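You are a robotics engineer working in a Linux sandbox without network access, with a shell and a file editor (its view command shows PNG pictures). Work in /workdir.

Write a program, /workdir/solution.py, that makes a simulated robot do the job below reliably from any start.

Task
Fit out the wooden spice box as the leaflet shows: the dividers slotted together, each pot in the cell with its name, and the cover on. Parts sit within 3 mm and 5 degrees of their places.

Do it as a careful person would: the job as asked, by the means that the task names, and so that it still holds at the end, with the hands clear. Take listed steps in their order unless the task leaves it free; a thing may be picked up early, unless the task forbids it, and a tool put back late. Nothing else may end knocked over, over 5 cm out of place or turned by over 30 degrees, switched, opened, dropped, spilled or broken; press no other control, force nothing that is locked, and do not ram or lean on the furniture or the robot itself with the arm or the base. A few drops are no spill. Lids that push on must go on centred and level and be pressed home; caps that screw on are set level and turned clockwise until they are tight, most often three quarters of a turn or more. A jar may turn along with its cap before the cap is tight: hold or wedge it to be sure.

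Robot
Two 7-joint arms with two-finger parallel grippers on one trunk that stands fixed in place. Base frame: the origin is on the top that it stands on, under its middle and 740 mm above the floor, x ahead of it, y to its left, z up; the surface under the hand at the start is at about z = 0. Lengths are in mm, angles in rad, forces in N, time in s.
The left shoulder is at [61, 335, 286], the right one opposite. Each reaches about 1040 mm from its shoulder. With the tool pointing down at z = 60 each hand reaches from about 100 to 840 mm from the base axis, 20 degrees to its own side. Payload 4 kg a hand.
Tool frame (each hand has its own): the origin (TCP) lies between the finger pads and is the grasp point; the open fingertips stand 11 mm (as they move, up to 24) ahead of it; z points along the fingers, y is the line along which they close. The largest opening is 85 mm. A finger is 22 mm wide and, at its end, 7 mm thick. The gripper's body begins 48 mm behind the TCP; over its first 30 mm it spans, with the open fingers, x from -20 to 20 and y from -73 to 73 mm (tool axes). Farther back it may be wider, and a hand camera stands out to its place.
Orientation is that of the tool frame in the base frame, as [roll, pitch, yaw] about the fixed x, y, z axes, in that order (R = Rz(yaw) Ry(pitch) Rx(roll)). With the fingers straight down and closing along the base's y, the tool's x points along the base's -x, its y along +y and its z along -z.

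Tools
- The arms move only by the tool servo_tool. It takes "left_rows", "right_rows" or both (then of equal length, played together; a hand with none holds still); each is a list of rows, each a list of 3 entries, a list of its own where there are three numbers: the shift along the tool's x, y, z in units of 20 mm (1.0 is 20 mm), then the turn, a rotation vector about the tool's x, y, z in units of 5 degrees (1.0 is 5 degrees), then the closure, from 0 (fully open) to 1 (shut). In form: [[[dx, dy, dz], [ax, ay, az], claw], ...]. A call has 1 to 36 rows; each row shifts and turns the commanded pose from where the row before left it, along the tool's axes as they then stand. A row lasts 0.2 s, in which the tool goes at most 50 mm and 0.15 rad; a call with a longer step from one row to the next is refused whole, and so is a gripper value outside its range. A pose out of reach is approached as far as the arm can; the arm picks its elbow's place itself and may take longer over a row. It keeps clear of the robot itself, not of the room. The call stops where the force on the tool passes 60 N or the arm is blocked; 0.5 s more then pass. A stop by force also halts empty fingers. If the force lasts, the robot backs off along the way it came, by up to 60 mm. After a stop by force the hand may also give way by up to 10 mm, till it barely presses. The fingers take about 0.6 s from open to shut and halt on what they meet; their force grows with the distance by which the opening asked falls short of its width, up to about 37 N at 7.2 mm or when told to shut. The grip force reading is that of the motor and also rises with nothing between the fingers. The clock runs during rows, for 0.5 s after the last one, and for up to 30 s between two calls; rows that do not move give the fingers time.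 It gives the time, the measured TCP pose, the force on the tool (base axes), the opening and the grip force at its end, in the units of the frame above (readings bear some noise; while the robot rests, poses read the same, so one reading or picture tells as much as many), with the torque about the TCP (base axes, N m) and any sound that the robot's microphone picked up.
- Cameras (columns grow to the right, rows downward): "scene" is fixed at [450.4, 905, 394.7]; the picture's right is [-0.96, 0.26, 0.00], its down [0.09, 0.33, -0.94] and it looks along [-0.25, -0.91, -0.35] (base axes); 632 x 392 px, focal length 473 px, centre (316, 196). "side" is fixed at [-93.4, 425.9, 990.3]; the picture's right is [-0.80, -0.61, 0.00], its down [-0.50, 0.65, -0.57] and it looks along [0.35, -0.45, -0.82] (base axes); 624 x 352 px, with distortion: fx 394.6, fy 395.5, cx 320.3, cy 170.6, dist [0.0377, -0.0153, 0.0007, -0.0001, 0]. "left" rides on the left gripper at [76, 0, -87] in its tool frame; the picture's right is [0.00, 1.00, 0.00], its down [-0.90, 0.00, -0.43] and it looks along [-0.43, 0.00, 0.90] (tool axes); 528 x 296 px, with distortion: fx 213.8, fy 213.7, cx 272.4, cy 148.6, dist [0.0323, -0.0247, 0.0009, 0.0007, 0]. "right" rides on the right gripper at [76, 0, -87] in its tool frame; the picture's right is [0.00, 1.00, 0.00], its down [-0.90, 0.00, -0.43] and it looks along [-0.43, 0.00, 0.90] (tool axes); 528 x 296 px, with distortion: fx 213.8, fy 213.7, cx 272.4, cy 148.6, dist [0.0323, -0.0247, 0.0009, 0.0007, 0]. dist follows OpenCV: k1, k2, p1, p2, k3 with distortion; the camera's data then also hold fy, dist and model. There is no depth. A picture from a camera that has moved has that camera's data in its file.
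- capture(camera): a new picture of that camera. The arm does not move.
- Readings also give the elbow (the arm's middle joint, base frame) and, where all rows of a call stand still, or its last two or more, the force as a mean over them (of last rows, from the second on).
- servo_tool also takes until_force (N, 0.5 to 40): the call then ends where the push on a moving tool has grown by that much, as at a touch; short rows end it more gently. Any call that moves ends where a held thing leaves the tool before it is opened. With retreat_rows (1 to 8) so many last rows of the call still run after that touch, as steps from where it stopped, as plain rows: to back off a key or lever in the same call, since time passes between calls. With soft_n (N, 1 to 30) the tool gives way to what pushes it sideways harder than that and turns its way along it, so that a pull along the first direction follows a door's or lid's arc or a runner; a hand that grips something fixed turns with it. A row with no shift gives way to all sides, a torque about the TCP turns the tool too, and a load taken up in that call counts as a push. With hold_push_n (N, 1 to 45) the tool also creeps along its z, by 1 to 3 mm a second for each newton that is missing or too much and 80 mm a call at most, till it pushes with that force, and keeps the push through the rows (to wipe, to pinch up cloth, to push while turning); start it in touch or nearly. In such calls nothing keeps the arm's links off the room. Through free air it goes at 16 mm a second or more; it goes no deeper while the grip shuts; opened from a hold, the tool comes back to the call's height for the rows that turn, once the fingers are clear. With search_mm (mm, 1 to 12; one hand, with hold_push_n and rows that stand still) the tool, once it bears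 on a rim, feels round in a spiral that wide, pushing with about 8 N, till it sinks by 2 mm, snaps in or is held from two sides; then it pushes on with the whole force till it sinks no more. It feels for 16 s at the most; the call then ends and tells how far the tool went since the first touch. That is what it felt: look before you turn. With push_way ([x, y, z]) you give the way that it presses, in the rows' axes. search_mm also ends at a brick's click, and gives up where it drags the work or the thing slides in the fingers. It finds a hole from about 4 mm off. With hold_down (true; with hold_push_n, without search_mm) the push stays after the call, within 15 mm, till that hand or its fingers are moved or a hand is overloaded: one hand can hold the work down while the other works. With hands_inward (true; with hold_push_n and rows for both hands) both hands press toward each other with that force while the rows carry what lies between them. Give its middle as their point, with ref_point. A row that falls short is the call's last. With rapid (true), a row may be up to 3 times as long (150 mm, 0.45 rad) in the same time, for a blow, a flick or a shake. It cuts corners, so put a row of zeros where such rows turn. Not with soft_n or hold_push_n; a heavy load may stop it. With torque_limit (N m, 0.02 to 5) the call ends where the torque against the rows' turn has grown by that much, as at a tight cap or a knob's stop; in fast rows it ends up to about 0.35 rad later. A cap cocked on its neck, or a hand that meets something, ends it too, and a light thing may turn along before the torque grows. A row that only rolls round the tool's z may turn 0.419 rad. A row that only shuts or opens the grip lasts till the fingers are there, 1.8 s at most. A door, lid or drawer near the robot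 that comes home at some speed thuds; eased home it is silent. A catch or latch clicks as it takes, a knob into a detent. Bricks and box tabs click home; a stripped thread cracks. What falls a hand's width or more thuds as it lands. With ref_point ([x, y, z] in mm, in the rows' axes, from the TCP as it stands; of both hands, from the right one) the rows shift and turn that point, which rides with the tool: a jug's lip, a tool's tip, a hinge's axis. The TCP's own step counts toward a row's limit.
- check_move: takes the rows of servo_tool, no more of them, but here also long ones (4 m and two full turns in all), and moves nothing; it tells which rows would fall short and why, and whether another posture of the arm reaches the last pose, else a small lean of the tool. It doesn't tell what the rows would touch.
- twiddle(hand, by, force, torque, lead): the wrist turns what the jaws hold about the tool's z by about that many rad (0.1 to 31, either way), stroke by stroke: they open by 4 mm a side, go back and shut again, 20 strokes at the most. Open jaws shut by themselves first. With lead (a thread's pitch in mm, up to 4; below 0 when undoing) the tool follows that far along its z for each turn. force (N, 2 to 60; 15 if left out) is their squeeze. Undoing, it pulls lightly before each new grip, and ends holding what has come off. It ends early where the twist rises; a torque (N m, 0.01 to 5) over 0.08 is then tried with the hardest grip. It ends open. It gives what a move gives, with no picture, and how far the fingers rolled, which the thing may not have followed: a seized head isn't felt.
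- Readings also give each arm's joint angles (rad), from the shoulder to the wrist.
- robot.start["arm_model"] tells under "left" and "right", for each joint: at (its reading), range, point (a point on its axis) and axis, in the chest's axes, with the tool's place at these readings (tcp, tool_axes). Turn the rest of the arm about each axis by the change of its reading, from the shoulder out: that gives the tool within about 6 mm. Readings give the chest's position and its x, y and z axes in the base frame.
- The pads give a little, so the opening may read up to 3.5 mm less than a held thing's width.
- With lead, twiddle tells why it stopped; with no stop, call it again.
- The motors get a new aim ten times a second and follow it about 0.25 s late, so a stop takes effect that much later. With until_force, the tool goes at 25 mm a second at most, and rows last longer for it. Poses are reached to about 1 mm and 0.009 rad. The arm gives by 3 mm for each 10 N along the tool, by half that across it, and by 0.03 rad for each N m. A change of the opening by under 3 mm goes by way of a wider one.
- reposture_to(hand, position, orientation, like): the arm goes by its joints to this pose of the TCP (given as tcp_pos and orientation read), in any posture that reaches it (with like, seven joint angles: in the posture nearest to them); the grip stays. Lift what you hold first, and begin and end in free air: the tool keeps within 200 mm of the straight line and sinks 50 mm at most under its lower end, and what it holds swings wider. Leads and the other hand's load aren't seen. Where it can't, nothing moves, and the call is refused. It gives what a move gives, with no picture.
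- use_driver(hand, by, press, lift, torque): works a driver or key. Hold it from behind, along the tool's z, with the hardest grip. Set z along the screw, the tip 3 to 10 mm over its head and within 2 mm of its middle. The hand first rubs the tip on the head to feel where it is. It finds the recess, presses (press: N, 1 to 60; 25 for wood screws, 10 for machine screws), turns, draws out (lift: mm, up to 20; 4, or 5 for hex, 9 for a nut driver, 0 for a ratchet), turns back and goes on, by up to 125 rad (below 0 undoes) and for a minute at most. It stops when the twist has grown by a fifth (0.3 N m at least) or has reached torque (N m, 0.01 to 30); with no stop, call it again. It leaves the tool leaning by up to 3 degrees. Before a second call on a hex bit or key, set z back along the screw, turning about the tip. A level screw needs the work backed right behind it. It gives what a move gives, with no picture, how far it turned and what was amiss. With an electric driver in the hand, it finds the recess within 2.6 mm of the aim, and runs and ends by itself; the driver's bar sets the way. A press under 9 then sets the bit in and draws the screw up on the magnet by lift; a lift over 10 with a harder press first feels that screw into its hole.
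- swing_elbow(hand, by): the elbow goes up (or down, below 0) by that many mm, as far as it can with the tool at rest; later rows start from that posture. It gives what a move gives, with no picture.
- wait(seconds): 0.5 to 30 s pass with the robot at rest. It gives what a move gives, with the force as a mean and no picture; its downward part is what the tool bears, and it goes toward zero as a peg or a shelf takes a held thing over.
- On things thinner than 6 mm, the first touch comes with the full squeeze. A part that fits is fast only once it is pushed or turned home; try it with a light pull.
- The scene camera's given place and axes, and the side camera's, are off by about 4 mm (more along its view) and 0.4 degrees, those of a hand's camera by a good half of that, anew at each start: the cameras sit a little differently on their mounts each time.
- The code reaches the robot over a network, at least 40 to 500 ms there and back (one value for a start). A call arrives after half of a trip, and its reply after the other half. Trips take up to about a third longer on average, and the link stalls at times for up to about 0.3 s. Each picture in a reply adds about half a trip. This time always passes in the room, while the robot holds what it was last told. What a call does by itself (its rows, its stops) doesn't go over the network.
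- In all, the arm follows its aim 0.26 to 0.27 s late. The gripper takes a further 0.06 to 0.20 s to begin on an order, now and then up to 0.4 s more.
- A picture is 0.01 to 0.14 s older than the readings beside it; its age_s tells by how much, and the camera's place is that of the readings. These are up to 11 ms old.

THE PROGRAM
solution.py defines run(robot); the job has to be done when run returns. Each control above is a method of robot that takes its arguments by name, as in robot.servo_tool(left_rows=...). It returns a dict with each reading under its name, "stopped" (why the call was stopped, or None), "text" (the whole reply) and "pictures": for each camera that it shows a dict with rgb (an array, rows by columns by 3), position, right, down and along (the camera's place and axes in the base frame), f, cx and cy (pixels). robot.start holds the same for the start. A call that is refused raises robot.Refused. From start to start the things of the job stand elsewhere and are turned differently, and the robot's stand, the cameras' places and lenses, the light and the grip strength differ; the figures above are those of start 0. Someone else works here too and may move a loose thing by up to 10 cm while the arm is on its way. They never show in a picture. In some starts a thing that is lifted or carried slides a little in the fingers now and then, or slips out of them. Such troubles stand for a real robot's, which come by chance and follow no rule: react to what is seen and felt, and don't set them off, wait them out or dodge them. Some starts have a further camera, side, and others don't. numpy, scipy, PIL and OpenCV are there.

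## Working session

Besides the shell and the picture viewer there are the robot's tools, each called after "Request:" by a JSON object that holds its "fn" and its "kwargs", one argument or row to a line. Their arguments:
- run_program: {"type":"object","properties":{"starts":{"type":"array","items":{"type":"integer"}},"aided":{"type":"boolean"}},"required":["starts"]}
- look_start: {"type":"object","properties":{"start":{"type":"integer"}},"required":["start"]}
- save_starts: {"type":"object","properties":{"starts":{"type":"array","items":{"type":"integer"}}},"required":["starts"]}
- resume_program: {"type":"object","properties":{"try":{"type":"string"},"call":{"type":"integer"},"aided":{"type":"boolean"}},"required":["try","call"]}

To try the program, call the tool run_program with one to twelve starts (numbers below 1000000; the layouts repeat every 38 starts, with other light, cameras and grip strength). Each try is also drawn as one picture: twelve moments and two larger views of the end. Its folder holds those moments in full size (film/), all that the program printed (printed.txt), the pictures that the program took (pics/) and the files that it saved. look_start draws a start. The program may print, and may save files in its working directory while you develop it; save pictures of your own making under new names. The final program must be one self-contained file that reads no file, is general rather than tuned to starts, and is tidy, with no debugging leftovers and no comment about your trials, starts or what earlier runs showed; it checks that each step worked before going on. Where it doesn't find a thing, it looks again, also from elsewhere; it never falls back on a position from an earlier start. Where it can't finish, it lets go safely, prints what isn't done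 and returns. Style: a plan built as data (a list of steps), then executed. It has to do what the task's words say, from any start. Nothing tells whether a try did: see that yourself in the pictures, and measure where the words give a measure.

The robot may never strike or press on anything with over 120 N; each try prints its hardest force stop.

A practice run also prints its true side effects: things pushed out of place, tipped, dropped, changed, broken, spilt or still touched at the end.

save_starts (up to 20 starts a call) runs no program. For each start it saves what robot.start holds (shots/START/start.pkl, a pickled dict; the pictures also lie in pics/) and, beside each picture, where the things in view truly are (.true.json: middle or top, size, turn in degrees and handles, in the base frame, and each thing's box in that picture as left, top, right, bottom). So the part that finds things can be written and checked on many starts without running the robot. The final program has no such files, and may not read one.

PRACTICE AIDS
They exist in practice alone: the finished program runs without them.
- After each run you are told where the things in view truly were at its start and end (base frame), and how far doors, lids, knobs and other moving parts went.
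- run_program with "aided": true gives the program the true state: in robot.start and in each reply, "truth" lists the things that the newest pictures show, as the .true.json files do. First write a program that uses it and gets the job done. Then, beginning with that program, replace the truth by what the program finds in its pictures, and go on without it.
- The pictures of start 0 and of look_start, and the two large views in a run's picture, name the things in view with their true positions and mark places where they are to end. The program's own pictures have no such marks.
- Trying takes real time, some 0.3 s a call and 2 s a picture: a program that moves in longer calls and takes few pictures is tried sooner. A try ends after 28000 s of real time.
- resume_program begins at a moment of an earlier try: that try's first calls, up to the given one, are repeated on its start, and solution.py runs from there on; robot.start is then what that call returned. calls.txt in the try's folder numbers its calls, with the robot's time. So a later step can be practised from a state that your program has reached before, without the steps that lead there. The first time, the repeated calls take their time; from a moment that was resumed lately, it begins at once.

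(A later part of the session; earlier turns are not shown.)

```bash
cd /workdir && cat src/e_arm.py
```

```text
# ---------------------------------------------------------------------------------------------
# Room to move: solids measured against a hand made of balls
# ---------------------------------------------------------------------------------------------
def capsule(start, end, radius):
    """The distance function of a rod with round ends."""
    start, along = np.array(start, float), np.subtract(end, start)

    def distance(points):
        share = np.clip((points - start) @ along / (along @ along), 0, 1)
        return np.linalg.norm(points - start - share[..., None] * along, axis=-1) - radius
    return distance


def wall(normal, offset):
    return lambda points: offset - points @ np.array(normal, float)


def hand_balls(gap):
    """Fingers, links, body, camera and wrist as rows of x, y, z, radius, margins included."""
    tip = fingertip(gap)
    balls = [(x, side * (gap / 2 + r), tip - back, r)
             for side in (-1, 1) for x in (-7.5, 0, 7.5)
             for back, r in ((4, 4), (10, 4.5), (17, 5.5), (25, 7), (34, 9))]
    balls += [(0, side * (gap / 2 + out), z, 24)
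              for side in (-1, 1) for out, z in ((10, -42), (14, -60), (0, -75))]
    balls += [(0, 0, -70, 26), (0, 0, -105, 48), (0, 0, -145, 58), (0, 0, -200, 56),
              (0, 0, -255, 56), (0, 0, -310, 64)]
    balls += [(84, 0, -100, 34), (55, 0, -125, 34), (-45, 0, -130, 32),
              (55, -25, -175, 34), (55, 25, -175, 34)]
    return np.array(balls, float)


# ---------------------------------------------------------------------------------------------
# An arm
# ---------------------------------------------------------------------------------------------
OPEN = 85.0
ROW_MM, ROW_RAD, MAX_ROWS = 45.0, 0.14, 34
GRID_MM, GRID_RAD = 1.0, 0.5 * DEG              # the finest steps that the arm takes
SAFE_Z = 85.0                                   # nothing loose on the table is higher
MOST_ROLL = 2.6
CAMERA_AT = np.array([76.0, 0.0, -87.0])


class Arm:
    def __init__(self, robot, side):
        self.robot, self.side = robot, side
        self.reading = robot.start
        self.opening = OPEN
        self.load = np.zeros((0, 4))            # balls round what is held, in the tool frame
        self.eye = Eye()
        model = robot.start["arm_model"][side]
        points = np.vstack([model["point"], model["tcp"]]) + robot.start["chest position"]
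        self.shoulder = np.r_[points[0, :2], points[1, 2]]
        links = np.diff(points[[1, 3, 5, 7]], axis=0)
        self.upper, self.fore, self.hand = np.linalg.norm(links, axis=1)
        self.signs = np.ones(7)
        self.signs[::2] = np.sign((np.array(model["axis"])[::2] * np.vstack([[0, 0, 1], links])).sum(1))

    # -- readings --
    @property
    def pose(self):
        pose = shift(*self.reading[self.side + "_tcp_pos"])
        pose[:3, :3] = Rotation.from_euler("xyz", self.reading[self.side + "_orientation"]).as_matrix()
        return pose

    @property
    def gap(self):
        return self.reading[self.side + "_finger_gap"]

    @property
    def force(self):
        return np.array(self.reading[self.side + "_ft_force"])

    @property
    def torque(self):
        return np.array(self.reading[self.side + "_wrist_torque"])

    def solids(self, pose=None, margin=0):
        """This arm, as it stands or at a pose, as something that the other one has to keep away from."""
        elbow = self.reading[self.side + "_elbow"] if pose is None else self.elbow(self.wrist(pose))
        pose = self.pose if pose is None else pose
        return [capsule(start, end, radius + margin) for start, end, radius in (
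            (self.shoulder, elbow, 65), (elbow, self.wrist(pose), 65), (self.wrist(pose), carry(pose, [0, 0, -40]), 80),
            (carry(pose, CAMERA_AT), carry(pose, [0, 0, -150]), 45))]

    # -- kinematics, with the elbow up --
    def wrist(self, pose):
        return pose[..., :3, 3] - self.hand * pose[..., :3, 2]

    def bearing(self, point):
        return np.arctan2(point[..., 1] - self.shoulder[1], point[..., 0] - self.shoulder[0])

    def roll(self, pose):
        """The tool's turn about the vertical, counted from the middle of the wrist's range."""
        return wrap(heading(pose) - self.bearing(self.wrist(pose)) - np.pi)

    def bend(self, wrist):
        """Shoulder and elbow angles that bring the wrist to these points."""
        out = wrist - self.shoulder
        span = np.linalg.norm(out, axis=-1)
        elbow = np.arccos(np.clip((span ** 2 - self.upper ** 2 - self.fore ** 2)
                                  / (2 * self.upper * self.fore), -1, 1))
        lift = np.arccos(out[..., 2] / span) - np.arctan2(self.fore * np.sin(elbow),
                                                          self.upper + self.fore * np.cos(elbow))
        return lift, elbow

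    def elbow(self, wrist):
        lift = self.bend(wrist)[0][..., None]
        outward = unit((wrist - self.shoulder) * [1, 1, 0])
        return self.shoulder + self.upper * (np.sin(lift) * outward + np.cos(lift) * [0, 0, 1])

    def joints(self, pose):
        wrist = self.wrist(pose)
        lift, elbow = self.bend(wrist)
        rest = (turn(y=-lift - elbow) @ turn(z=-self.bearing(wrist)) @ pose @ turn(z=np.pi))[:3, :3]
        way = 1.0 if rest[0, 2] >= 0 else -1.0
        fifth = np.arctan2(way * rest[1, 2], way * rest[0, 2])
        sixth = way * np.arccos(np.clip(rest[2, 2], -1, 1))
        seventh = np.arctan2(way * rest[2, 1], -way * rest[2, 0])
        return self.signs * [self.bearing(wrist), lift, 0, elbow, fifth, sixth, seventh]

    def reaches(self, poses, least_fold=0.25):
        """Which of these poses leave the elbow and the wrist bent, and short of their ends."""
        wrist = self.wrist(poses)
        elbow = self.bend(wrist)[1]
        folded = (unit(wrist - self.elbow(wrist)) * poses[..., :3, 2]).sum(-1)
        return (elbow > 0.35) & (elbow < 2.48) & (folded > np.cos(1.98)) & (folded < np.cos(least_fold))

    @property
    def balls(self):
        return np.vstack([hand_balls(self.gap), self.load])

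    def room(self, poses, solids, balls):
        """The least clearance from the solids of these balls and the forearm at each pose."""
        centres = np.einsum("nij,kj->nki", poses[:, :3, :3], balls[:, :3]) + poses[:, None, :3, 3]
        wrist = self.wrist(poses)
        forearm = [wrist + share * (self.elbow(wrist) - wrist) for share in (0.3, 0.65, 1.0)]
        centres = np.concatenate([centres, np.stack(forearm, 1)], 1)
        radii = np.r_[balls[:, 3], 60, 60, 70]
        return np.min([(solid(centres) - radii).min(1) for solid in solids], axis=0)

    def costs(self, stations, solids, gap):
        """How awkward it is to pass each column of these poses; infinite where it can't be done."""
        costs = np.full(len(stations[0]), np.inf)
        able = np.all([self.reaches(poses, 0.45) & (np.abs(self.roll(poses)) < MOST_ROLL) for poses in stations], 0)
        room = np.full(len(costs), np.inf)
        for poses in stations:
            if able.any():
                room[able] = np.minimum(room[able], self.room(poses[able], solids, hand_balls(gap)))
                able &= room > 0
        poses = stations[0][able]
        lean, elbow = np.arccos(np.clip(-poses[:, 2, 2], -1, 1)), self.bend(self.wrist(poses))[1]
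        costs[able] = (8 * lean + 0.1 * self.roll(poses) ** 2 + 0.15 * np.maximum(10 - room[able], 0)
                       + 3 * np.maximum(np.abs(elbow - 1.5) - 0.7, 0))
        return costs

    # -- paths --
    def sweep(self, start, end, round_base):
        """Poses from start to end, straight or round the arm's base, turning the way the wrist can."""
        ends = []
        for pose in (start, end):
            bearing = self.bearing(self.wrist(pose))
            wrist = self.wrist(pose)
            place = ([bearing, np.hypot(*(wrist - self.shoulder)[:2]), pose[2, 3]] if round_base
                     else pose[:3, 3])
            ends.append(np.r_[place, bearing + np.pi + self.roll(pose), yaw_and_swing(pose)[1]])
        poses = []
        for state in np.linspace(*ends, 25):
            pose = flat(*state[:4]) @ DOWN @ turn(*state[4:])
            if round_base:
                pose[:2, 3] = (self.shoulder[:2] + self.hand * pose[:2, 2]
                               + state[1] * np.array([np.cos(state[0]), np.sin(state[0])]))
            poses.append(pose)
        return poses

    def route(self, start, end, solids):
        """The lowest clear path between two poses that passes over all loose things, or None."""
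        balls = self.balls
        ends = self.room(np.array([start, end]), solids, balls)
        lowest = np.array([(carry(pose, balls[:, :3])[:, 2] - balls[:, 3]).min() for pose in (start, end)])
        for height in SAFE_Z + np.array([0, 30, 70, 120, 180, 250]):
            rise, fall = np.maximum(height - lowest, 0)
            for round_base in (False, True):
                poses = np.array([shift(z=z) @ start for z in np.linspace(0, rise, 8)]
                                 + self.sweep(shift(z=rise) @ start, shift(z=fall) @ end, round_base)
                                 + [shift(z=z) @ end for z in np.linspace(fall, 0, 8)])
                away = np.linalg.norm(poses[:, None, :3, 3] - [start[:3, 3], end[:3, 3]], axis=-1)
                needed = np.minimum(12, (ends - 1 + 0.15 * np.maximum(away - 40, 0)).min(1))
                if (self.room(poses, solids, balls) >= needed).all() and self.reaches(poses[away.min(1) > 25]).all():
                    return poses
        return None

    def detour(self, start, end, solids):
        """A clear path by way of a pose in free air, or None."""
        rng = np.random.default_rng(0)
        for spread in np.linspace(40, 200, 60):
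            near = self.sweep(start, end, True)[rng.choice([0, 12, 24])]
            via = shift(*rng.normal(0, spread, 2), max(190 - near[2, 3], 0) + rng.uniform(0, 80)) @ near
            if self.costs([via[None]], solids, self.gap)[0] < np.inf:
                legs = self.route(start, via, solids), self.route(via, end, solids)
                if legs[0] is not None and legs[1] is not None:
                    return np.concatenate(legs)
        return None

    # -- moves --
    def rows(self, steps):
        claw = float(np.clip(1 - self.opening / OPEN, 0, 1))
        return [[(step[:3] / 20).tolist(), (step[3:] / (5 * DEG)).tolist(), claw] for step in steps]

    def send(self, steps, **options):
        """Play steps given in the tool's axes; return why the call was stopped, if it was."""
        self.reading = self.robot.servo_tool(**{self.side + "_rows": self.rows(steps)}, **options)
        return self.reading["stopped"]

    @staticmethod
    def paced(poses, speed):
        """Steps along the poses that keep within a row's limits and start and end gently."""
        parts = np.array([untwist(inverse(a) @ b) for a, b in zip(poses, poses[1:])])
        effort = np.r_[0, np.cumsum(1e-9 + np.maximum(np.linalg.norm(parts[:, :3], axis=1) / ROW_MM,
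                                                      np.linalg.norm(parts[:, 3:], axis=1) / ROW_RAD))]
        count = int(np.ceil(effort[-1] / speed)) + 1
        pace = np.minimum(np.minimum(np.arange(count), np.arange(count)[::-1]) + 1, 2)
        marks = [poses[0]]
        for at in np.cumsum(pace) / pace.sum() * effort[-1]:
            k = min(np.searchsorted(effort, at) - 1, len(parts) - 1)
            marks.append(poses[k] @ twist(parts[k] * (at - effort[k]) / (effort[k + 1] - effort[k])))
        return [untwist(inverse(a) @ b) for a, b in zip(marks, marks[1:])]

    def follow(self, poses, speed=1.0):
        steps = self.paced(poses, speed) + [np.zeros(6)]
        for first in range(0, len(steps), MAX_ROWS):
            stopped = self.send(steps[first:first + MAX_ROWS])
            if stopped:
                raise Trouble(f"the {self.side} arm was stopped: {stopped}")

    def at(self, pose, mm=8.0, angle=2.5 * DEG):
        error = untwist(inverse(pose) @ self.pose)
        return np.linalg.norm(error[:3]) < mm and np.linalg.norm(error[3:]) < angle

    def go(self, pose, solids):
        """Travel through free air to a pose."""
        for _ in range(3):
            poses = self.route(self.pose, pose, solids)
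            if poses is None:
                poses = self.detour(self.pose, pose, solids)
            if poses is None:
                raise Trouble(f"the {self.side} arm has no clear way")
            self.follow(poses, 0.8 if len(self.load) else 1.0)
            sag = self.elbow(self.wrist(self.pose))[2] - self.reading[self.side + "_elbow"][2]
            if sag > 45:
                self.reading = self.robot.swing_elbow(hand=self.side, by=float(sag))
            if self.at(pose):
                return
        raise Trouble(f"the {self.side} arm fell short")

    def slide(self, pose, speed=0.6):
        """Go straight to a nearby pose."""
        self.follow([self.pose, pose], speed)

    def step(self, way, rotation=(0, 0, 0), rows=1, rest=1, **options):
        """Shift and turn the tool, along the base's axes, in equal rows; then stand still for some."""
        into = self.pose[:3, :3].T
        return self.send([np.r_[into @ way, into @ rotation] / rows] * rows + [np.zeros(6)] * rest, **options)

    def straighten(self, pose):
        """Go by the joints to a pose in free air, with the elbow up and the wrist unwound."""
        self.reading = self.robot.reposture_to(
            hand=self.side, position=pose[:3, 3].tolist(), like=self.joints(pose).tolist(),
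            orientation=Rotation.from_matrix(pose[:3, :3]).as_euler("xyz").tolist())

    def set_opening(self, opening):
        self.opening = opening
        self.send([np.zeros(6)])

    def look(self):
        return View(self.robot.capture(camera=self.side)["pictures"][self.side], self.eye, self.pose, self.gap)
```

```bash
cd /workdir && cat src/f_job.py
```

```text
# ---------------------------------------------------------------------------------------------
# How the parts are held
# ---------------------------------------------------------------------------------------------
# width: between the pads; opening: to come and go; aim: height over its place at which a part is
# lined up; gates: heights at which it has to be free of touch; press: the force that seats it.
Handling = namedtuple("Handling", "width opening aim gates press")
DIVIDER = Handling(DIVIDER_THICKNESS, 22, 33, (27, 23), 8)
POT = Handling(2 * POT_RADIUS, 58, 8, (), 5)
HANDLING = {"long": DIVIDER, "short": DIVIDER, "cover": Handling(2 * KNOB_RADIUS, 44, 11, (4,), 10),
            **dict.fromkeys(CELLS, POT)}
HOVER, NEAR = 100.0, 28.0                       # how far back from a grip the hand stops to look
IN_HAND = np.array([4, 1, 2, 0.01, 0.05, 0.02])             # how far a part may give, in the tool's axes


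def grips_of(kind, leans):
    """Tool poses in a part's frame; the tool may lean about the line along which the fingers close."""
    grips = []
    for lean in np.array(leans) * DEG:
        if kind in DIVIDER_HALF:
            yaws, touch, beyond = (0, 180), (-18, 0, -9), 7 - 9 * abs(np.sin(lean))
        elif kind == "cover":
            yaws, touch, beyond = range(0, 360, 30), (0, 0, KNOB_TOP - 7), 10 - 9 * abs(np.sin(lean))
        else:
            yaws, touch, beyond = range(0, 360, 15), (0, 0, POT_HEIGHT / 2 + 16 * np.cos(lean)), 5.5
        grips += [turn(z=yaw * DEG) @ shift(*touch) @ DOWN @ turn(y=lean)
                  @ shift(z=beyond - fingertip(HANDLING[kind].width)) for yaw in yaws]
    return np.array(grips)


def balls_round(thing):
    """Balls that fill a thing, as rows of x, y, z, radius."""
    low, high = thing.shape.low, thing.shape.high
    if thing.kind in CELLS:
        return np.c_[carry(thing.pose, np.vstack([ring(16, 10, 8), ring(16, 38, 8)])), np.full(16, 10)]
    radius = 13.0
    axes = [np.linspace(a + radius, b - radius, int((b - a) / 24) + 1) if b - a > 2 * radius else [(a + b) / 2]
            for a, b in zip(low, high)]
    centres = carry(thing.pose, grid(*axes[:2], axes[2][:1]))
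    return np.c_[centres, np.full(len(centres), radius)]


# ---------------------------------------------------------------------------------------------
# What is where
# ---------------------------------------------------------------------------------------------
PARKED = {"left": pointing_down((440, -45, 700), 135 * DEG, 60 * DEG),
          "right": pointing_down((350, -524, 430), 90 * DEG)}
LOOKOUTS = [[("right", PARKED["right"]), ("right", pointing_down((350, -224, 430), 90 * DEG)),
             ("left", pointing_down((300, 100, 430), 90 * DEG)),
             ("left", pointing_down((300, 170, 440), 90 * DEG, -20 * DEG))],
            [("right", pointing_down((520, -560, 380), 150 * DEG)), ("right", pointing_down((230, -600, 380), 0)),
             ("right", pointing_down((280, -100, 380), 180 * DEG)),
             ("left", pointing_down((300, 330, 400), 180 * DEG))]]
KINDS = {"box": "box", "cover": "cover", "long divider": "long", "left divider": "short", "right divider": "short",
         **{name: name for name in CELLS}}


class Scene:
    """The two arms and what they know of the things on the table."""

    def __init__(self, robot):
        self.robot = robot
        self.arms = {side: Arm(robot, side) for side in ("left", "right")}
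        self.things = {}
        self.placed = {}                        # poses in the box's frame of the parts that are in it
        self.held = self.grip = None            # the name of what the working arm holds; its pose in the tool frame
        self.arm = self.arms["right"]
        self.calibrated = set()
        self.table = None                       # the chart of the last survey
        self.fixed = [wall([0, 0, -1], -BOARD_Z), capsule([0, 0, 0], [0, 0, 40], 70),
                      capsule([0, 0, 80], [-200, 0, 900], 45)]
        self.fixed += [capsule(arm.shoulder * [1, 1, 0], arm.shoulder, 52) for arm in self.arms.values()]

    def others(self, name):
        return [thing for other, thing in self.things.items() if other != name]

    def solids(self, but=None):
        return self.fixed + [thing.distance for name, thing in self.things.items() if name not in (but, self.held)]

    def partner(self, arm):
        return self.arms["left" if arm.side == "right" else "right"]

    def obstacles(self, arm, but=None):
        """What an arm has to avoid once the other one is parked."""
        return self.solids(but) + self.partner(arm).solids(PARKED[self.partner(arm).side], 25)

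    # -- getting about --
    def rise(self):
        """Bring both hands from wherever they start to above everything."""
        for side in ("right", "left"):
            arm = self.arms[side]
            start, high = arm.pose, arm.pose
            high[:3, 3] = min(high[0, 3], 400), high[1, 3], 380
            arm.follow([start, shift(z=max(330 - start[2, 3], 0)) @ start, high])
            lookout = next(pose for whose, pose in LOOKOUTS[0] if whose == side)
            if np.abs(arm.reading[side + "_joint angles"] - arm.joints(arm.pose))[:6].max() > 0.7:
                arm.straighten(lookout)
            else:
                arm.go(lookout, self.fixed)
        self.arm = self.arms["left"]

    def go(self, pose):
        self.arm.go(pose, self.solids() + self.partner(self.arm).solids())

    def use(self, arm):
        """Make this the working arm, with the other one out of its way."""
        if arm is not self.arm and not self.arm.at(PARKED[self.arm.side]):
            self.go(PARKED[self.arm.side])
        self.arm = arm

    def look(self):
        return self.arm.look()

    def look_at(self, point, height=200, slant=0.55, roll=None, arms=None):
        """Look at a point from a camera that is so high over it and sees it at this slant."""
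        poses = np.array([pointing_down(point, yaw * DEG, lean * DEG) @ shift(*[slant * height, 0, -height] - CAMERA_AT)
                          for yaw in range(0, 360, 20) for lean in (0, -20, 20, -40, 40)])
        options = []
        for arm in arms or self.arms.values():
            costs = arm.costs([poses], self.obstacles(arm), arm.gap) + 2 * (arm is not self.arm)
            costs += 0.7 * np.abs(arm.roll(poses) - (arm.roll(arm.pose) if roll is None else roll))
            options += [(costs[k], arm, poses[k]) for k in np.argsort(costs)[:3] if np.isfinite(costs[k])]
        for _, arm, pose in sorted(options, key=lambda option: option[0]):
            try:
                self.use(arm)
                self.go(pose)
                return self.look()
            except Trouble as trouble:
                print(trouble)
        raise Trouble(f"no camera gets to see the place {np.round(point)}")

    def calibrate(self):
        """Learn how the working arm's camera sits, from looks at the box from several sides."""
        arm, box, views = self.arm, self.things["box"], []
        for height, slant, roll in ((200, 0.3, -1.5), (200, 0.75, 0), (140, 0.35, 0), (180, 0.3, 1.5)):
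            before = box.middle
            view = self.look_at(before, height, slant, roll, [arm])
            self.locate("box", view)
            if views and np.linalg.norm(box.middle - before) > 12:
                raise Trouble("the box has moved")
            views.append(view)
        if fit(box, views, self.others("box"), reaches=(8, 6, 4, 2.5, 2), calibrate=arm.eye) < 0.5:
            arm.eye.correction = np.eye(4)
            raise Trouble("the looks at the box don't agree")
        self.calibrated.add(arm.side)

    # -- finding things --
    def survey(self):
        """Look over the whole table and find all that isn't in the box."""
        views = []
        for lookouts in LOOKOUTS:
            for side, pose in sorted(lookouts, key=lambda lookout: lookout[0] != self.arm.side):
                try:
                    self.use(self.arms[side])
                    self.go(pose)
                    views.append(self.look())
                except Trouble as trouble:
                    print(trouble)
            try:
                return self.take_stock(views)
            except Lost as lost:
                print(lost)
        raise Trouble("not all things were found")

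    def take_stock(self, views):
        def chart():
            seen = [thing for name, thing in found.items() if name == "leaflet" or thing.kind in DIVIDER_HALF]
            return Chart([view.without(seen) for view in views], (450, -60), (540, 740), 4)

        def best(name, pattern, yaws, least=0.5):
            score, pose = chart().best(pattern, yaws * DEG)
            if score < least:
                raise Lost(f"the {name} is not in sight")
            return pose

        found = {}
        if "leaflet" not in self.things:
            foot = best("leaflet", leaflet_pattern(), np.arange(-165, -14, 1.5), 0.7)
            self.fixed.append(wall(*back_wall(chart(), foot)))
            self.things["leaflet"] = Thing("leaflet", foot @ turn(x=-LEAFLET_LEAN))
        found["leaflet"] = self.things["leaflet"]
        found["box"] = Thing("box", best("box", self.box_pattern(), np.arange(0, 360, 6)))
        if "cover" not in self.placed:
            found["cover"] = Thing("cover", best("cover", COVER_PATTERN, np.arange(0, 180, 5)) @ shift(z=COVER_REST))
        found.update({name: Thing(KINDS[name], found["box"].pose @ pose) for name, pose in self.placed.items()})
        for name, kind in KINDS.items():
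            if kind in DIVIDER_HALF and name not in found:
                pose = best(name, divider_pattern(kind, RACK_TOP), np.arange(0, 180, 3))
                found[name] = Thing(kind, pose @ shift(z=RACK_TOP))
        self.table = chart()
        self.things.update(found)
        self.take_stock_of_pots(views, pot_places(self.table, found.values()))

    def take_stock_of_pots(self, views, places):
        """Look closely at the likely places till all loose pots are found, and give them their names."""
        names = [name for name in CELLS if name not in self.placed]
        places = [place for place in places if min(solid(np.r_[place, 40]) for solid in self.fixed) > 15]
        pots, scores = [], []
        known = [thing for name, thing in self.things.items() if name not in names]
        for place in places[:len(names) + 4]:
            if len(pots) == len(names) or any(np.linalg.norm(pot.middle[:2] - place) < 35 for pot in pots):
                continue
            view = self.look_at(np.r_[place, 30])
            pot, share = find_pot(view, place, known + pots)
            if share > 0.45:
                pots.append(pot)
                scores.append([spice_scores(pot.pose, [view, view, *views])[name] for name in names])
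                self.turn_to_label(pot, view)
        if len(pots) < len(names):
            raise Lost("a pot is not in sight")
        if names:
            for row, column in zip(*linear_sum_assignment(np.log(np.add(scores, 0.02)), maximize=True)):
                self.things[names[column]] = Thing(names[column], pots[row].pose)

    @staticmethod
    def turn_to_label(pot, view):
        """Turn a pot's frame to its lettering, where that can be read."""
        if tilt_of(pot.pose) < 50 * DEG:
            angle, clearness = read_label(pot, [view])
            if clearness > 0.42:
                pot.pose = pot.pose @ turn(z=angle)

    def box_pattern(self):
        parts = [Thing("box", np.eye(4))] + [Thing(KINDS[name], pose) for name, pose in self.placed.items()]
        return [part for part in pattern_of(parts) if part[0] not in ("beech", "brass", "salt")]

    def refine(self, name, view, reaches=(4, 2.5, 2)):
        """Correct a thing's pose from a view that shows it about where it was; say how well it fits."""
        thing = self.things[name]
        if thing.kind in CELLS:
            pot, share = fit_pot(thing.kind, [thing.pose], view, self.others(name), reaches)
            thing.pose = pot.pose
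            return share
        share = fit(thing, [view], self.others(name), PROPPED if name == "cover" else ON_TABLE, reaches)
        if name == "box":
            for part, pose in self.placed.items():
                self.things[part].pose = thing.pose @ pose
        return share

    def locate(self, name, view):
        """Find a thing in a close view, though it may have been moved by a hand's width."""
        thing, others = self.things[name], self.others(name)
        before = thing.pose
        if thing.kind in CELLS:
            if self.refine(name, view, (7, 4, 2.5, 2)) < 0.55:
                thing.pose = before
                places = pot_places(Chart([view.without([self.things["leaflet"]])], thing.middle[:2], 170, 3), others)
                pots = [find_pot(view, place, others, name) for place in places[:2]]
                pots = [pot for pot, share in pots if share > 0.45 and spice_scores(pot.pose, [view])[name] > 0.1]
                if not pots:
                    raise Lost(f"the {name} is not where it was")
                thing.pose = pots[0].pose
            return self.turn_to_label(thing, view)
        pattern = (self.box_pattern() if name == "box" else COVER_PATTERN if name == "cover"
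                   else divider_pattern(thing.kind, before[2, 3]))
        hidden = [other for key, other in self.things.items()
                  if key in (self.held, "leaflet") or (other is not thing and {thing.kind, other.kind} <= set(DIVIDER_HALF))]
        chart = Chart([view.without(hidden)], before[:2, 3], 240, 3)
        guess = chart.best(pattern, yaw_of(before) + np.arange(-45, 46, 3) * DEG)[1]
        guess = shift(z=COVER_REST if name == "cover" else before[2, 3]) @ guess
        fits = []
        for pose, reaches in ((before, (6, 4, 2.5, 2)), (guess, (12, 8, 5, 3, 2))):
            thing.pose = pose
            fits.append((self.refine(name, view, reaches), thing.pose))
        share, thing.pose = max(fits, key=lambda entry: entry[0])
        if share < 0.45:
            thing.pose = before
            raise Lost(f"the {name} is not where it was")
        self.refine(name, view, (2,))


# ---------------------------------------------------------------------------------------------
# The work
# ---------------------------------------------------------------------------------------------
class Job(Scene):
    def __init__(self, robot):
        super().__init__(robot)
        self.origin = None                      # where the held part came from
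        self.failed = []                        # tool poses that the arm did not get to

    # -- choosing --
    def costs(self, arm, name, poses):
        """How awkward it is to take or leave a part at each of these tool poses."""
        costs = arm.costs([poses, poses @ shift(z=-NEAR), poses @ shift(z=-HOVER), shift(z=SAFE_Z) @ poses],
                          self.obstacles(arm, but=name), HANDLING[KINDS[name]].opening)
        for pose in self.failed:
            costs += 5 * (np.abs(poses - pose)[:, :3] < [0.3, 0.3, 0.3, 50]).all((1, 2))
        return costs

    def choose(self, name, goals, leans=range(-30, 31, 10)):
        """The arm, grip and goal with which a part is moved most easily, or None."""
        grips, options = grips_of(KINDS[name], leans), []
        picks = self.things[name].pose @ grips
        for arm in self.arms.values():
            costs = self.costs(arm, name, picks) + 1.0 * (arm.side not in self.calibrated)
            costs += 0.3 * np.abs(arm.roll(picks) - arm.roll(arm.pose)) if arm is self.arm else 1.5
            costs += 1.5 * np.abs(grips[:, 1, 1]) * (name == "cover") + 2 * (name in CELLS and arm.side == "left")
            good = np.argsort(costs)[:min(np.isfinite(costs).sum(), 50)]
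            for goal in goals if len(good) else ():
                total = costs[good] + self.costs(arm, name, goal @ grips[good])
                options.append((total.min(), arm, grips[good[total.argmin()]], goal))
        best = min(options, key=lambda option: option[0], default=(np.inf,))
        return best[1:] if np.isfinite(best[0]) else None

    def free_spots(self, name):
        """Level poses on bare table, with room round them, between it and the box."""
        bare = (self.table.map("table", 0) > 0.5).astype(np.uint8)
        margin = self.table.cell * cv2.distanceTransform(cv2.medianBlur(bare, 5), cv2.DIST_L2, 3)[::6, ::6].ravel()
        points = np.c_[self.table.places[::6, ::6].reshape(-1, 2), np.full(len(margin), 30)][margin > 42]
        room = np.min([solid(points) for solid in self.solids(but=name)[1:]], 0)
        reach = np.linalg.norm((points - self.arms["right"].shoulder)[:, :2], axis=-1)
        costs = (np.linalg.norm(points - (self.things[name].middle + self.things["box"].middle) / 2, axis=-1)
                 + 4 * np.maximum(110 - room, 0) + 3 * np.maximum(np.abs(reach - 440) - 170, 0))
        spots = []
        for point in points[np.argsort(costs)][room[np.argsort(costs)] > 50]:
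            if len(spots) < 4 and all(np.linalg.norm(point - spot) > 110 for spot in spots):
                spots.append(point)
        return [flat(*spot[:2], 0, yaw * DEG) for spot in spots for yaw in range(0, 360, 30)]

    def plan(self, step):
        """Arm, grip and goal for a step; a pot that can't go straight in is first stood or laid on the table."""
        name = step.name
        choice = self.choose(name, [self.things["box"].pose @ place for place in step.places])
        if choice is None and name in CELLS:
            spots = self.free_spots(name)
            choice = self.choose(name, spots, range(-60, 61, 15))
            if choice is None:
                lying = [spot @ shift(z=POT_RADIUS) @ turn(y=90 * DEG) @ shift(z=-POT_HEIGHT / 2) for spot in spots]
                lying.sort(key=lambda pose: self.costs(self.arms["right"], name, pose @ grips_of(name, (-45, 45))).min())
                choice = self.choose(name, lying[:len(lying) // 3], range(-150, 151, 15))
        if choice is None:
            raise Trouble(f"no hand can move the {name}")
        return choice

    # -- picking up --
    def pick_up(self, step):
        """Take a step's part; give the pose where it is to go."""
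        name, seen = step.name, False
        thing, handling = self.things[name], HANDLING[KINDS[name]]
        for _ in range(6):
            arm, grip, goal = self.plan(step)
            hover = thing.pose @ grip @ shift(z=-HOVER)
            if seen and arm is self.arm and arm.at(hover, 25, 20 * DEG):
                break
            self.use(arm)
            if arm.side not in self.calibrated:
                self.calibrate()
            arm.opening = handling.opening
            self.reach(hover, thing.pose @ grip)
            self.locate(name, self.look())
            seen = True
        else:
            raise Trouble(f"no steady grip on the {name} was found")
        arm.slide(thing.pose @ grip @ shift(z=-NEAR))
        view = self.look()
        for _ in range(3):
            if self.refine(name, view) < 0.45:
                raise Trouble(f"the {name} has moved")
            error = untwist(inverse(view.tool) @ thing.pose @ grip)
            if np.linalg.norm(error[:3]) < 2.2 and np.linalg.norm(error[3:5]) < 3 * DEG:
                break
            rows = int(np.linalg.norm(error[:3]) / 4) + 1
            if arm.send([error / rows] * rows + [np.zeros(6)], until_force=8):
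                raise Trouble(f"the fingers met something at the {name}")
            view = self.look()
        self.origin, self.grip = thing.pose, inverse(view.tool) @ thing.pose
        arm.set_opening(0)
        self.held = name
        self.placed.pop(name, None)
        arm.load = balls_round(Thing(thing.kind, self.grip))
        self.check_fingers()
        if arm.step([0, 0, 30], rows=5, rest=0, until_force=20):
            self.check_fingers()
            raise Trouble(f"the {name} doesn't come up freely")
        return goal

    def reach(self, hover, pose):
        """Travel to a hover pose; if that fails, remember not to work at pose again."""
        try:
            self.go(hover)
        except Trouble:
            self.failed.append(pose)
            self.check_fingers()
            raise

    def check_fingers(self):
        if self.held and not 0.4 < self.arm.gap / HANDLING[KINDS[self.held]].width < 1.8:
            raise Dropped(f"the {self.held} is not between the fingers")

    def check_hold(self, view):
        """See how the held part sits in the fingers."""
        self.check_fingers()
        thing, fits = self.things[self.held], []
        axes = view.tool @ shift(z=fingertip(self.arm.gap) - 8)
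        slips = [np.eye(4)] + [shift(x, 0, z) @ turn(y=angle * DEG) for x, z, angle in
                               ((0, 6, 0), (6, 0, 0), (-6, 0, 0), (0, 0, 12), (0, 0, -12), (0, 0, 25), (0, 0, -25))]
        for slip in slips:
            thing.pose = axes @ slip @ inverse(axes) @ view.tool @ self.grip
            fits.append((fit(thing, [view], self.others(self.held), IN_HAND, (7, 4, 2.5, 2), axes), thing.pose))
            if fits[0][0] > 0.65:
                break
        share, thing.pose = max(fits, key=lambda entry: entry[0])
        if share < 0.35:
            raise Trouble(f"the {self.held} sits askew in the fingers")
        self.grip = inverse(view.tool) @ thing.pose

    # -- setting down --
    def line_up(self, place, height, tries=4):
        """Bring the held part to so high over its place in the box, by what the camera shows of both."""
        arm, thing = self.arm, self.things[self.held]
        foot = [0, 0, thing.shape.low[2]]
        for left in reversed(range(tries)):
            view = self.look()
            self.check_hold(view)
            if self.refine("box", view) < 0.4:
                raise Trouble("the box has moved")
            goal = shift(z=height) @ self.things["box"].pose @ place
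            rotation = untwist(goal @ inverse(thing.pose))[3:]
            coarse = 1.5 * DEG if thing.kind in CELLS else 0.62 * GRID_RAD
            rotation = np.round(rotation / GRID_RAD) * GRID_RAD * (np.abs(rotation) > coarse)
            turned = shift(*view.tool[:3, 3]) @ turn(*rotation) @ shift(*-view.tool[:3, 3]) @ thing.pose
            error = carry(goal, foot) - carry(turned, foot)
            if not left or (np.abs(error[:2]).max() < 0.62 * GRID_MM and not rotation.any()):
                return height - error[2]
            arm.step(np.round(error / GRID_MM) * GRID_MM, rotation, rows=1 + int(np.linalg.norm(rotation) / 0.05))

    def lower(self, height, handling):
        """Lower the held part from this height over its place; say whether it got there."""
        arm = self.arm
        arm.step([0, 0, 0], rest=2)
        level, free = arm.pose[2, 3] - height, arm.force
        for gate in handling.gates:
            way = np.round(level + gate - arm.pose[2, 3])
            arm.step([0, 0, way], rows=int(abs(way) / 2) + 1, rest=3)
            if (arm.force - free)[2] > 2.5:
                return False
        if arm.pose[2, 3] - level > 6:
            way = np.round(level + 3 - arm.pose[2, 3])
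            arm.step([0, 0, way], rows=int(-way / 2.5) + 1, rest=0, until_force=handling.press)
        arm.step([0, 0, -8], rows=8, rest=0, until_force=handling.press)
        return arm.pose[2, 3] - level < 2

    def set_in(self, place):
        """Put the held part in its place in the box."""
        arm, name = self.arm, self.held
        handling, box = HANDLING[KINDS[name]], self.things["box"]
        foot = (box.pose @ place)[2, 3] + self.things[name].shape.low[2]
        for _ in range(3):
            pose = box.pose @ place @ inverse(self.grip)
            self.reach(shift(z=SAFE_Z + 15 - foot) @ pose, pose)
            view = self.look()
            self.check_hold(view)
            self.locate("box", view)
            if np.linalg.norm((box.pose @ place @ inverse(self.grip) - pose)[:3, 3]) < 12:
                break
        arm.slide(shift(z=SAFE_Z - foot - 20) @ box.pose @ place @ inverse(self.grip))
        way = untwist(inverse(arm.pose) @ shift(z=handling.aim) @ box.pose @ place @ inverse(self.grip))
        if arm.send([way / 10] * 10 + [np.zeros(6)], until_force=6):
            raise Trouble(f"the {name} met something over the box")
        for x, y in ((0, 0), (0, 0), (0.8, 0), (-0.8, 0), (0, 0.8), (0, -0.8), (1.6, 0), (-1.6, 0)):
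            height = self.line_up(place @ shift(x, y), handling.aim)
            top = arm.pose[2, 3]
            if self.lower(height, handling):
                self.let_go()
                return
            self.check_fingers()
            arm.step([0, 0, np.round(top - arm.pose[2, 3])], rows=4)
        raise Trouble(f"the {name} doesn't go in")

    def set_aside(self, goal):
        """Put the held part down outside the box."""
        arm, thing = self.arm, self.things[self.held]
        self.reach(shift(z=SAFE_Z) @ goal @ inverse(self.grip), goal @ inverse(self.grip))
        try:
            self.check_hold(self.look())
        except Dropped:
            raise
        except Trouble as trouble:
            print(trouble)
        arm.slide(shift(z=SAFE_Z - 15) @ goal @ inverse(self.grip))
        if not arm.step([0, 0, 30 - SAFE_Z], rows=12, rest=0, until_force=5):
            arm.step([0, 0, -24], rows=16, rest=0, until_force=5)
        thing.pose = arm.pose @ self.grip
        self.let_go()

    def let_go(self):
        arm, thing = self.arm, self.things[self.held]
        thing.pose = arm.pose @ self.grip
        arm.set_opening(HANDLING[thing.kind].opening)
        self.held, arm.load = None, np.zeros((0, 4))
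        arm.follow([arm.pose, arm.pose @ shift(z=-NEAR), shift(z=35) @ arm.pose @ shift(z=-NEAR)], 0.5)

    def sits(self, step, view):
        """See whether a part is in one of its places, and note it if so."""
        self.refine("box", view)
        share = self.refine(step.name, view, (6, 4, 2.5, 2))
        thing = self.things[step.name]
        if step.name in CELLS:
            self.turn_to_label(thing, view)
        for place in step.places:
            error = untwist(inverse(self.things["box"].pose @ place) @ thing.pose)
            if share > 0.4 and np.linalg.norm(error[:3]) < 2.0 and np.linalg.norm(error[3:]) < 4 * DEG:
                self.placed[step.name] = inverse(self.things["box"].pose) @ thing.pose
                return True
        return False

    def put(self, step):
        """One try at a step; say whether the part is in its place after it."""
        goal = self.pick_up(step)
        place = inverse(self.things["box"].pose) @ goal
        if not any(np.allclose(place, other, atol=1e-3) for other in step.places):
            self.set_aside(goal)
            return False
        self.set_in(place)
        return self.sits(step, self.look())

    def recover(self):
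        """After trouble: go up, and put back what is still in the hand."""
        arm = self.arm
        arm.step([0, 0, np.clip(SAFE_Z + 40 - arm.pose[2, 3], 0, 60)], rows=6)
        try:
            self.check_fingers()
            if self.held:
                self.set_aside(self.origin)
        except Dropped:
            self.held, arm.load = None, np.zeros((0, 4))
            raise

    def carry_out(self, step, tries=8):
        """Do a step, starting afresh after trouble; say whether it is done."""
        stock = bool(self.things)
        for _ in range(tries):
            try:
                if self.held or self.arm.pose[2, 3] < SAFE_Z:
                    self.recover()
                if not stock:
                    self.survey()
                    stock = True
                if self.put(step):
                    return True
            except (Trouble, self.robot.Refused) as trouble:
                print(f"{step.name}: {trouble}")
                stock = stock and not isinstance(trouble, Lost)
        return False

    def stand_clear(self):
        try:
            if self.held:
                self.recover()
        except Trouble as trouble:
            print(trouble)
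        try:
            self.go(PARKED[self.arm.side])
        except Trouble as trouble:
            print(trouble)


# ---------------------------------------------------------------------------------------------
# The plan: the parts in the leaflet's order, each with its possible poses in the box's frame
# ---------------------------------------------------------------------------------------------
Step = namedtuple("Step", "name places")


def either_way(x, y, z, yaw):
    return [flat(x, y, z, yaw), flat(x, y, z, yaw + np.pi)]


PLAN = [Step("long divider", either_way(0, 0, FLOOR_Z + DIVIDER_HEIGHT, 0)),
        Step("left divider", either_way(-CROSSING, 0, FLOOR_Z + DIVIDER_HEIGHT, np.pi / 2)),
        Step("right divider", either_way(CROSSING, 0, FLOOR_Z + DIVIDER_HEIGHT, np.pi / 2)),
        *[Step(name, [flat(x, y, FLOOR_Z, 0)]) for name, (x, y) in CELLS.items()],
        Step("cover", either_way(0, 0, SHOULDER_Z, 0))]


def run(robot):
    job = Job(robot)
    job.rise()
    undone = list(PLAN)
    while undone and job.carry_out(undone[0]):
        print(f"The {undone.pop(0).name} is in its place.")
    job.stand_clear()
    if undone:
        print("Not done:", ", ".join(step.name for step in undone))
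```

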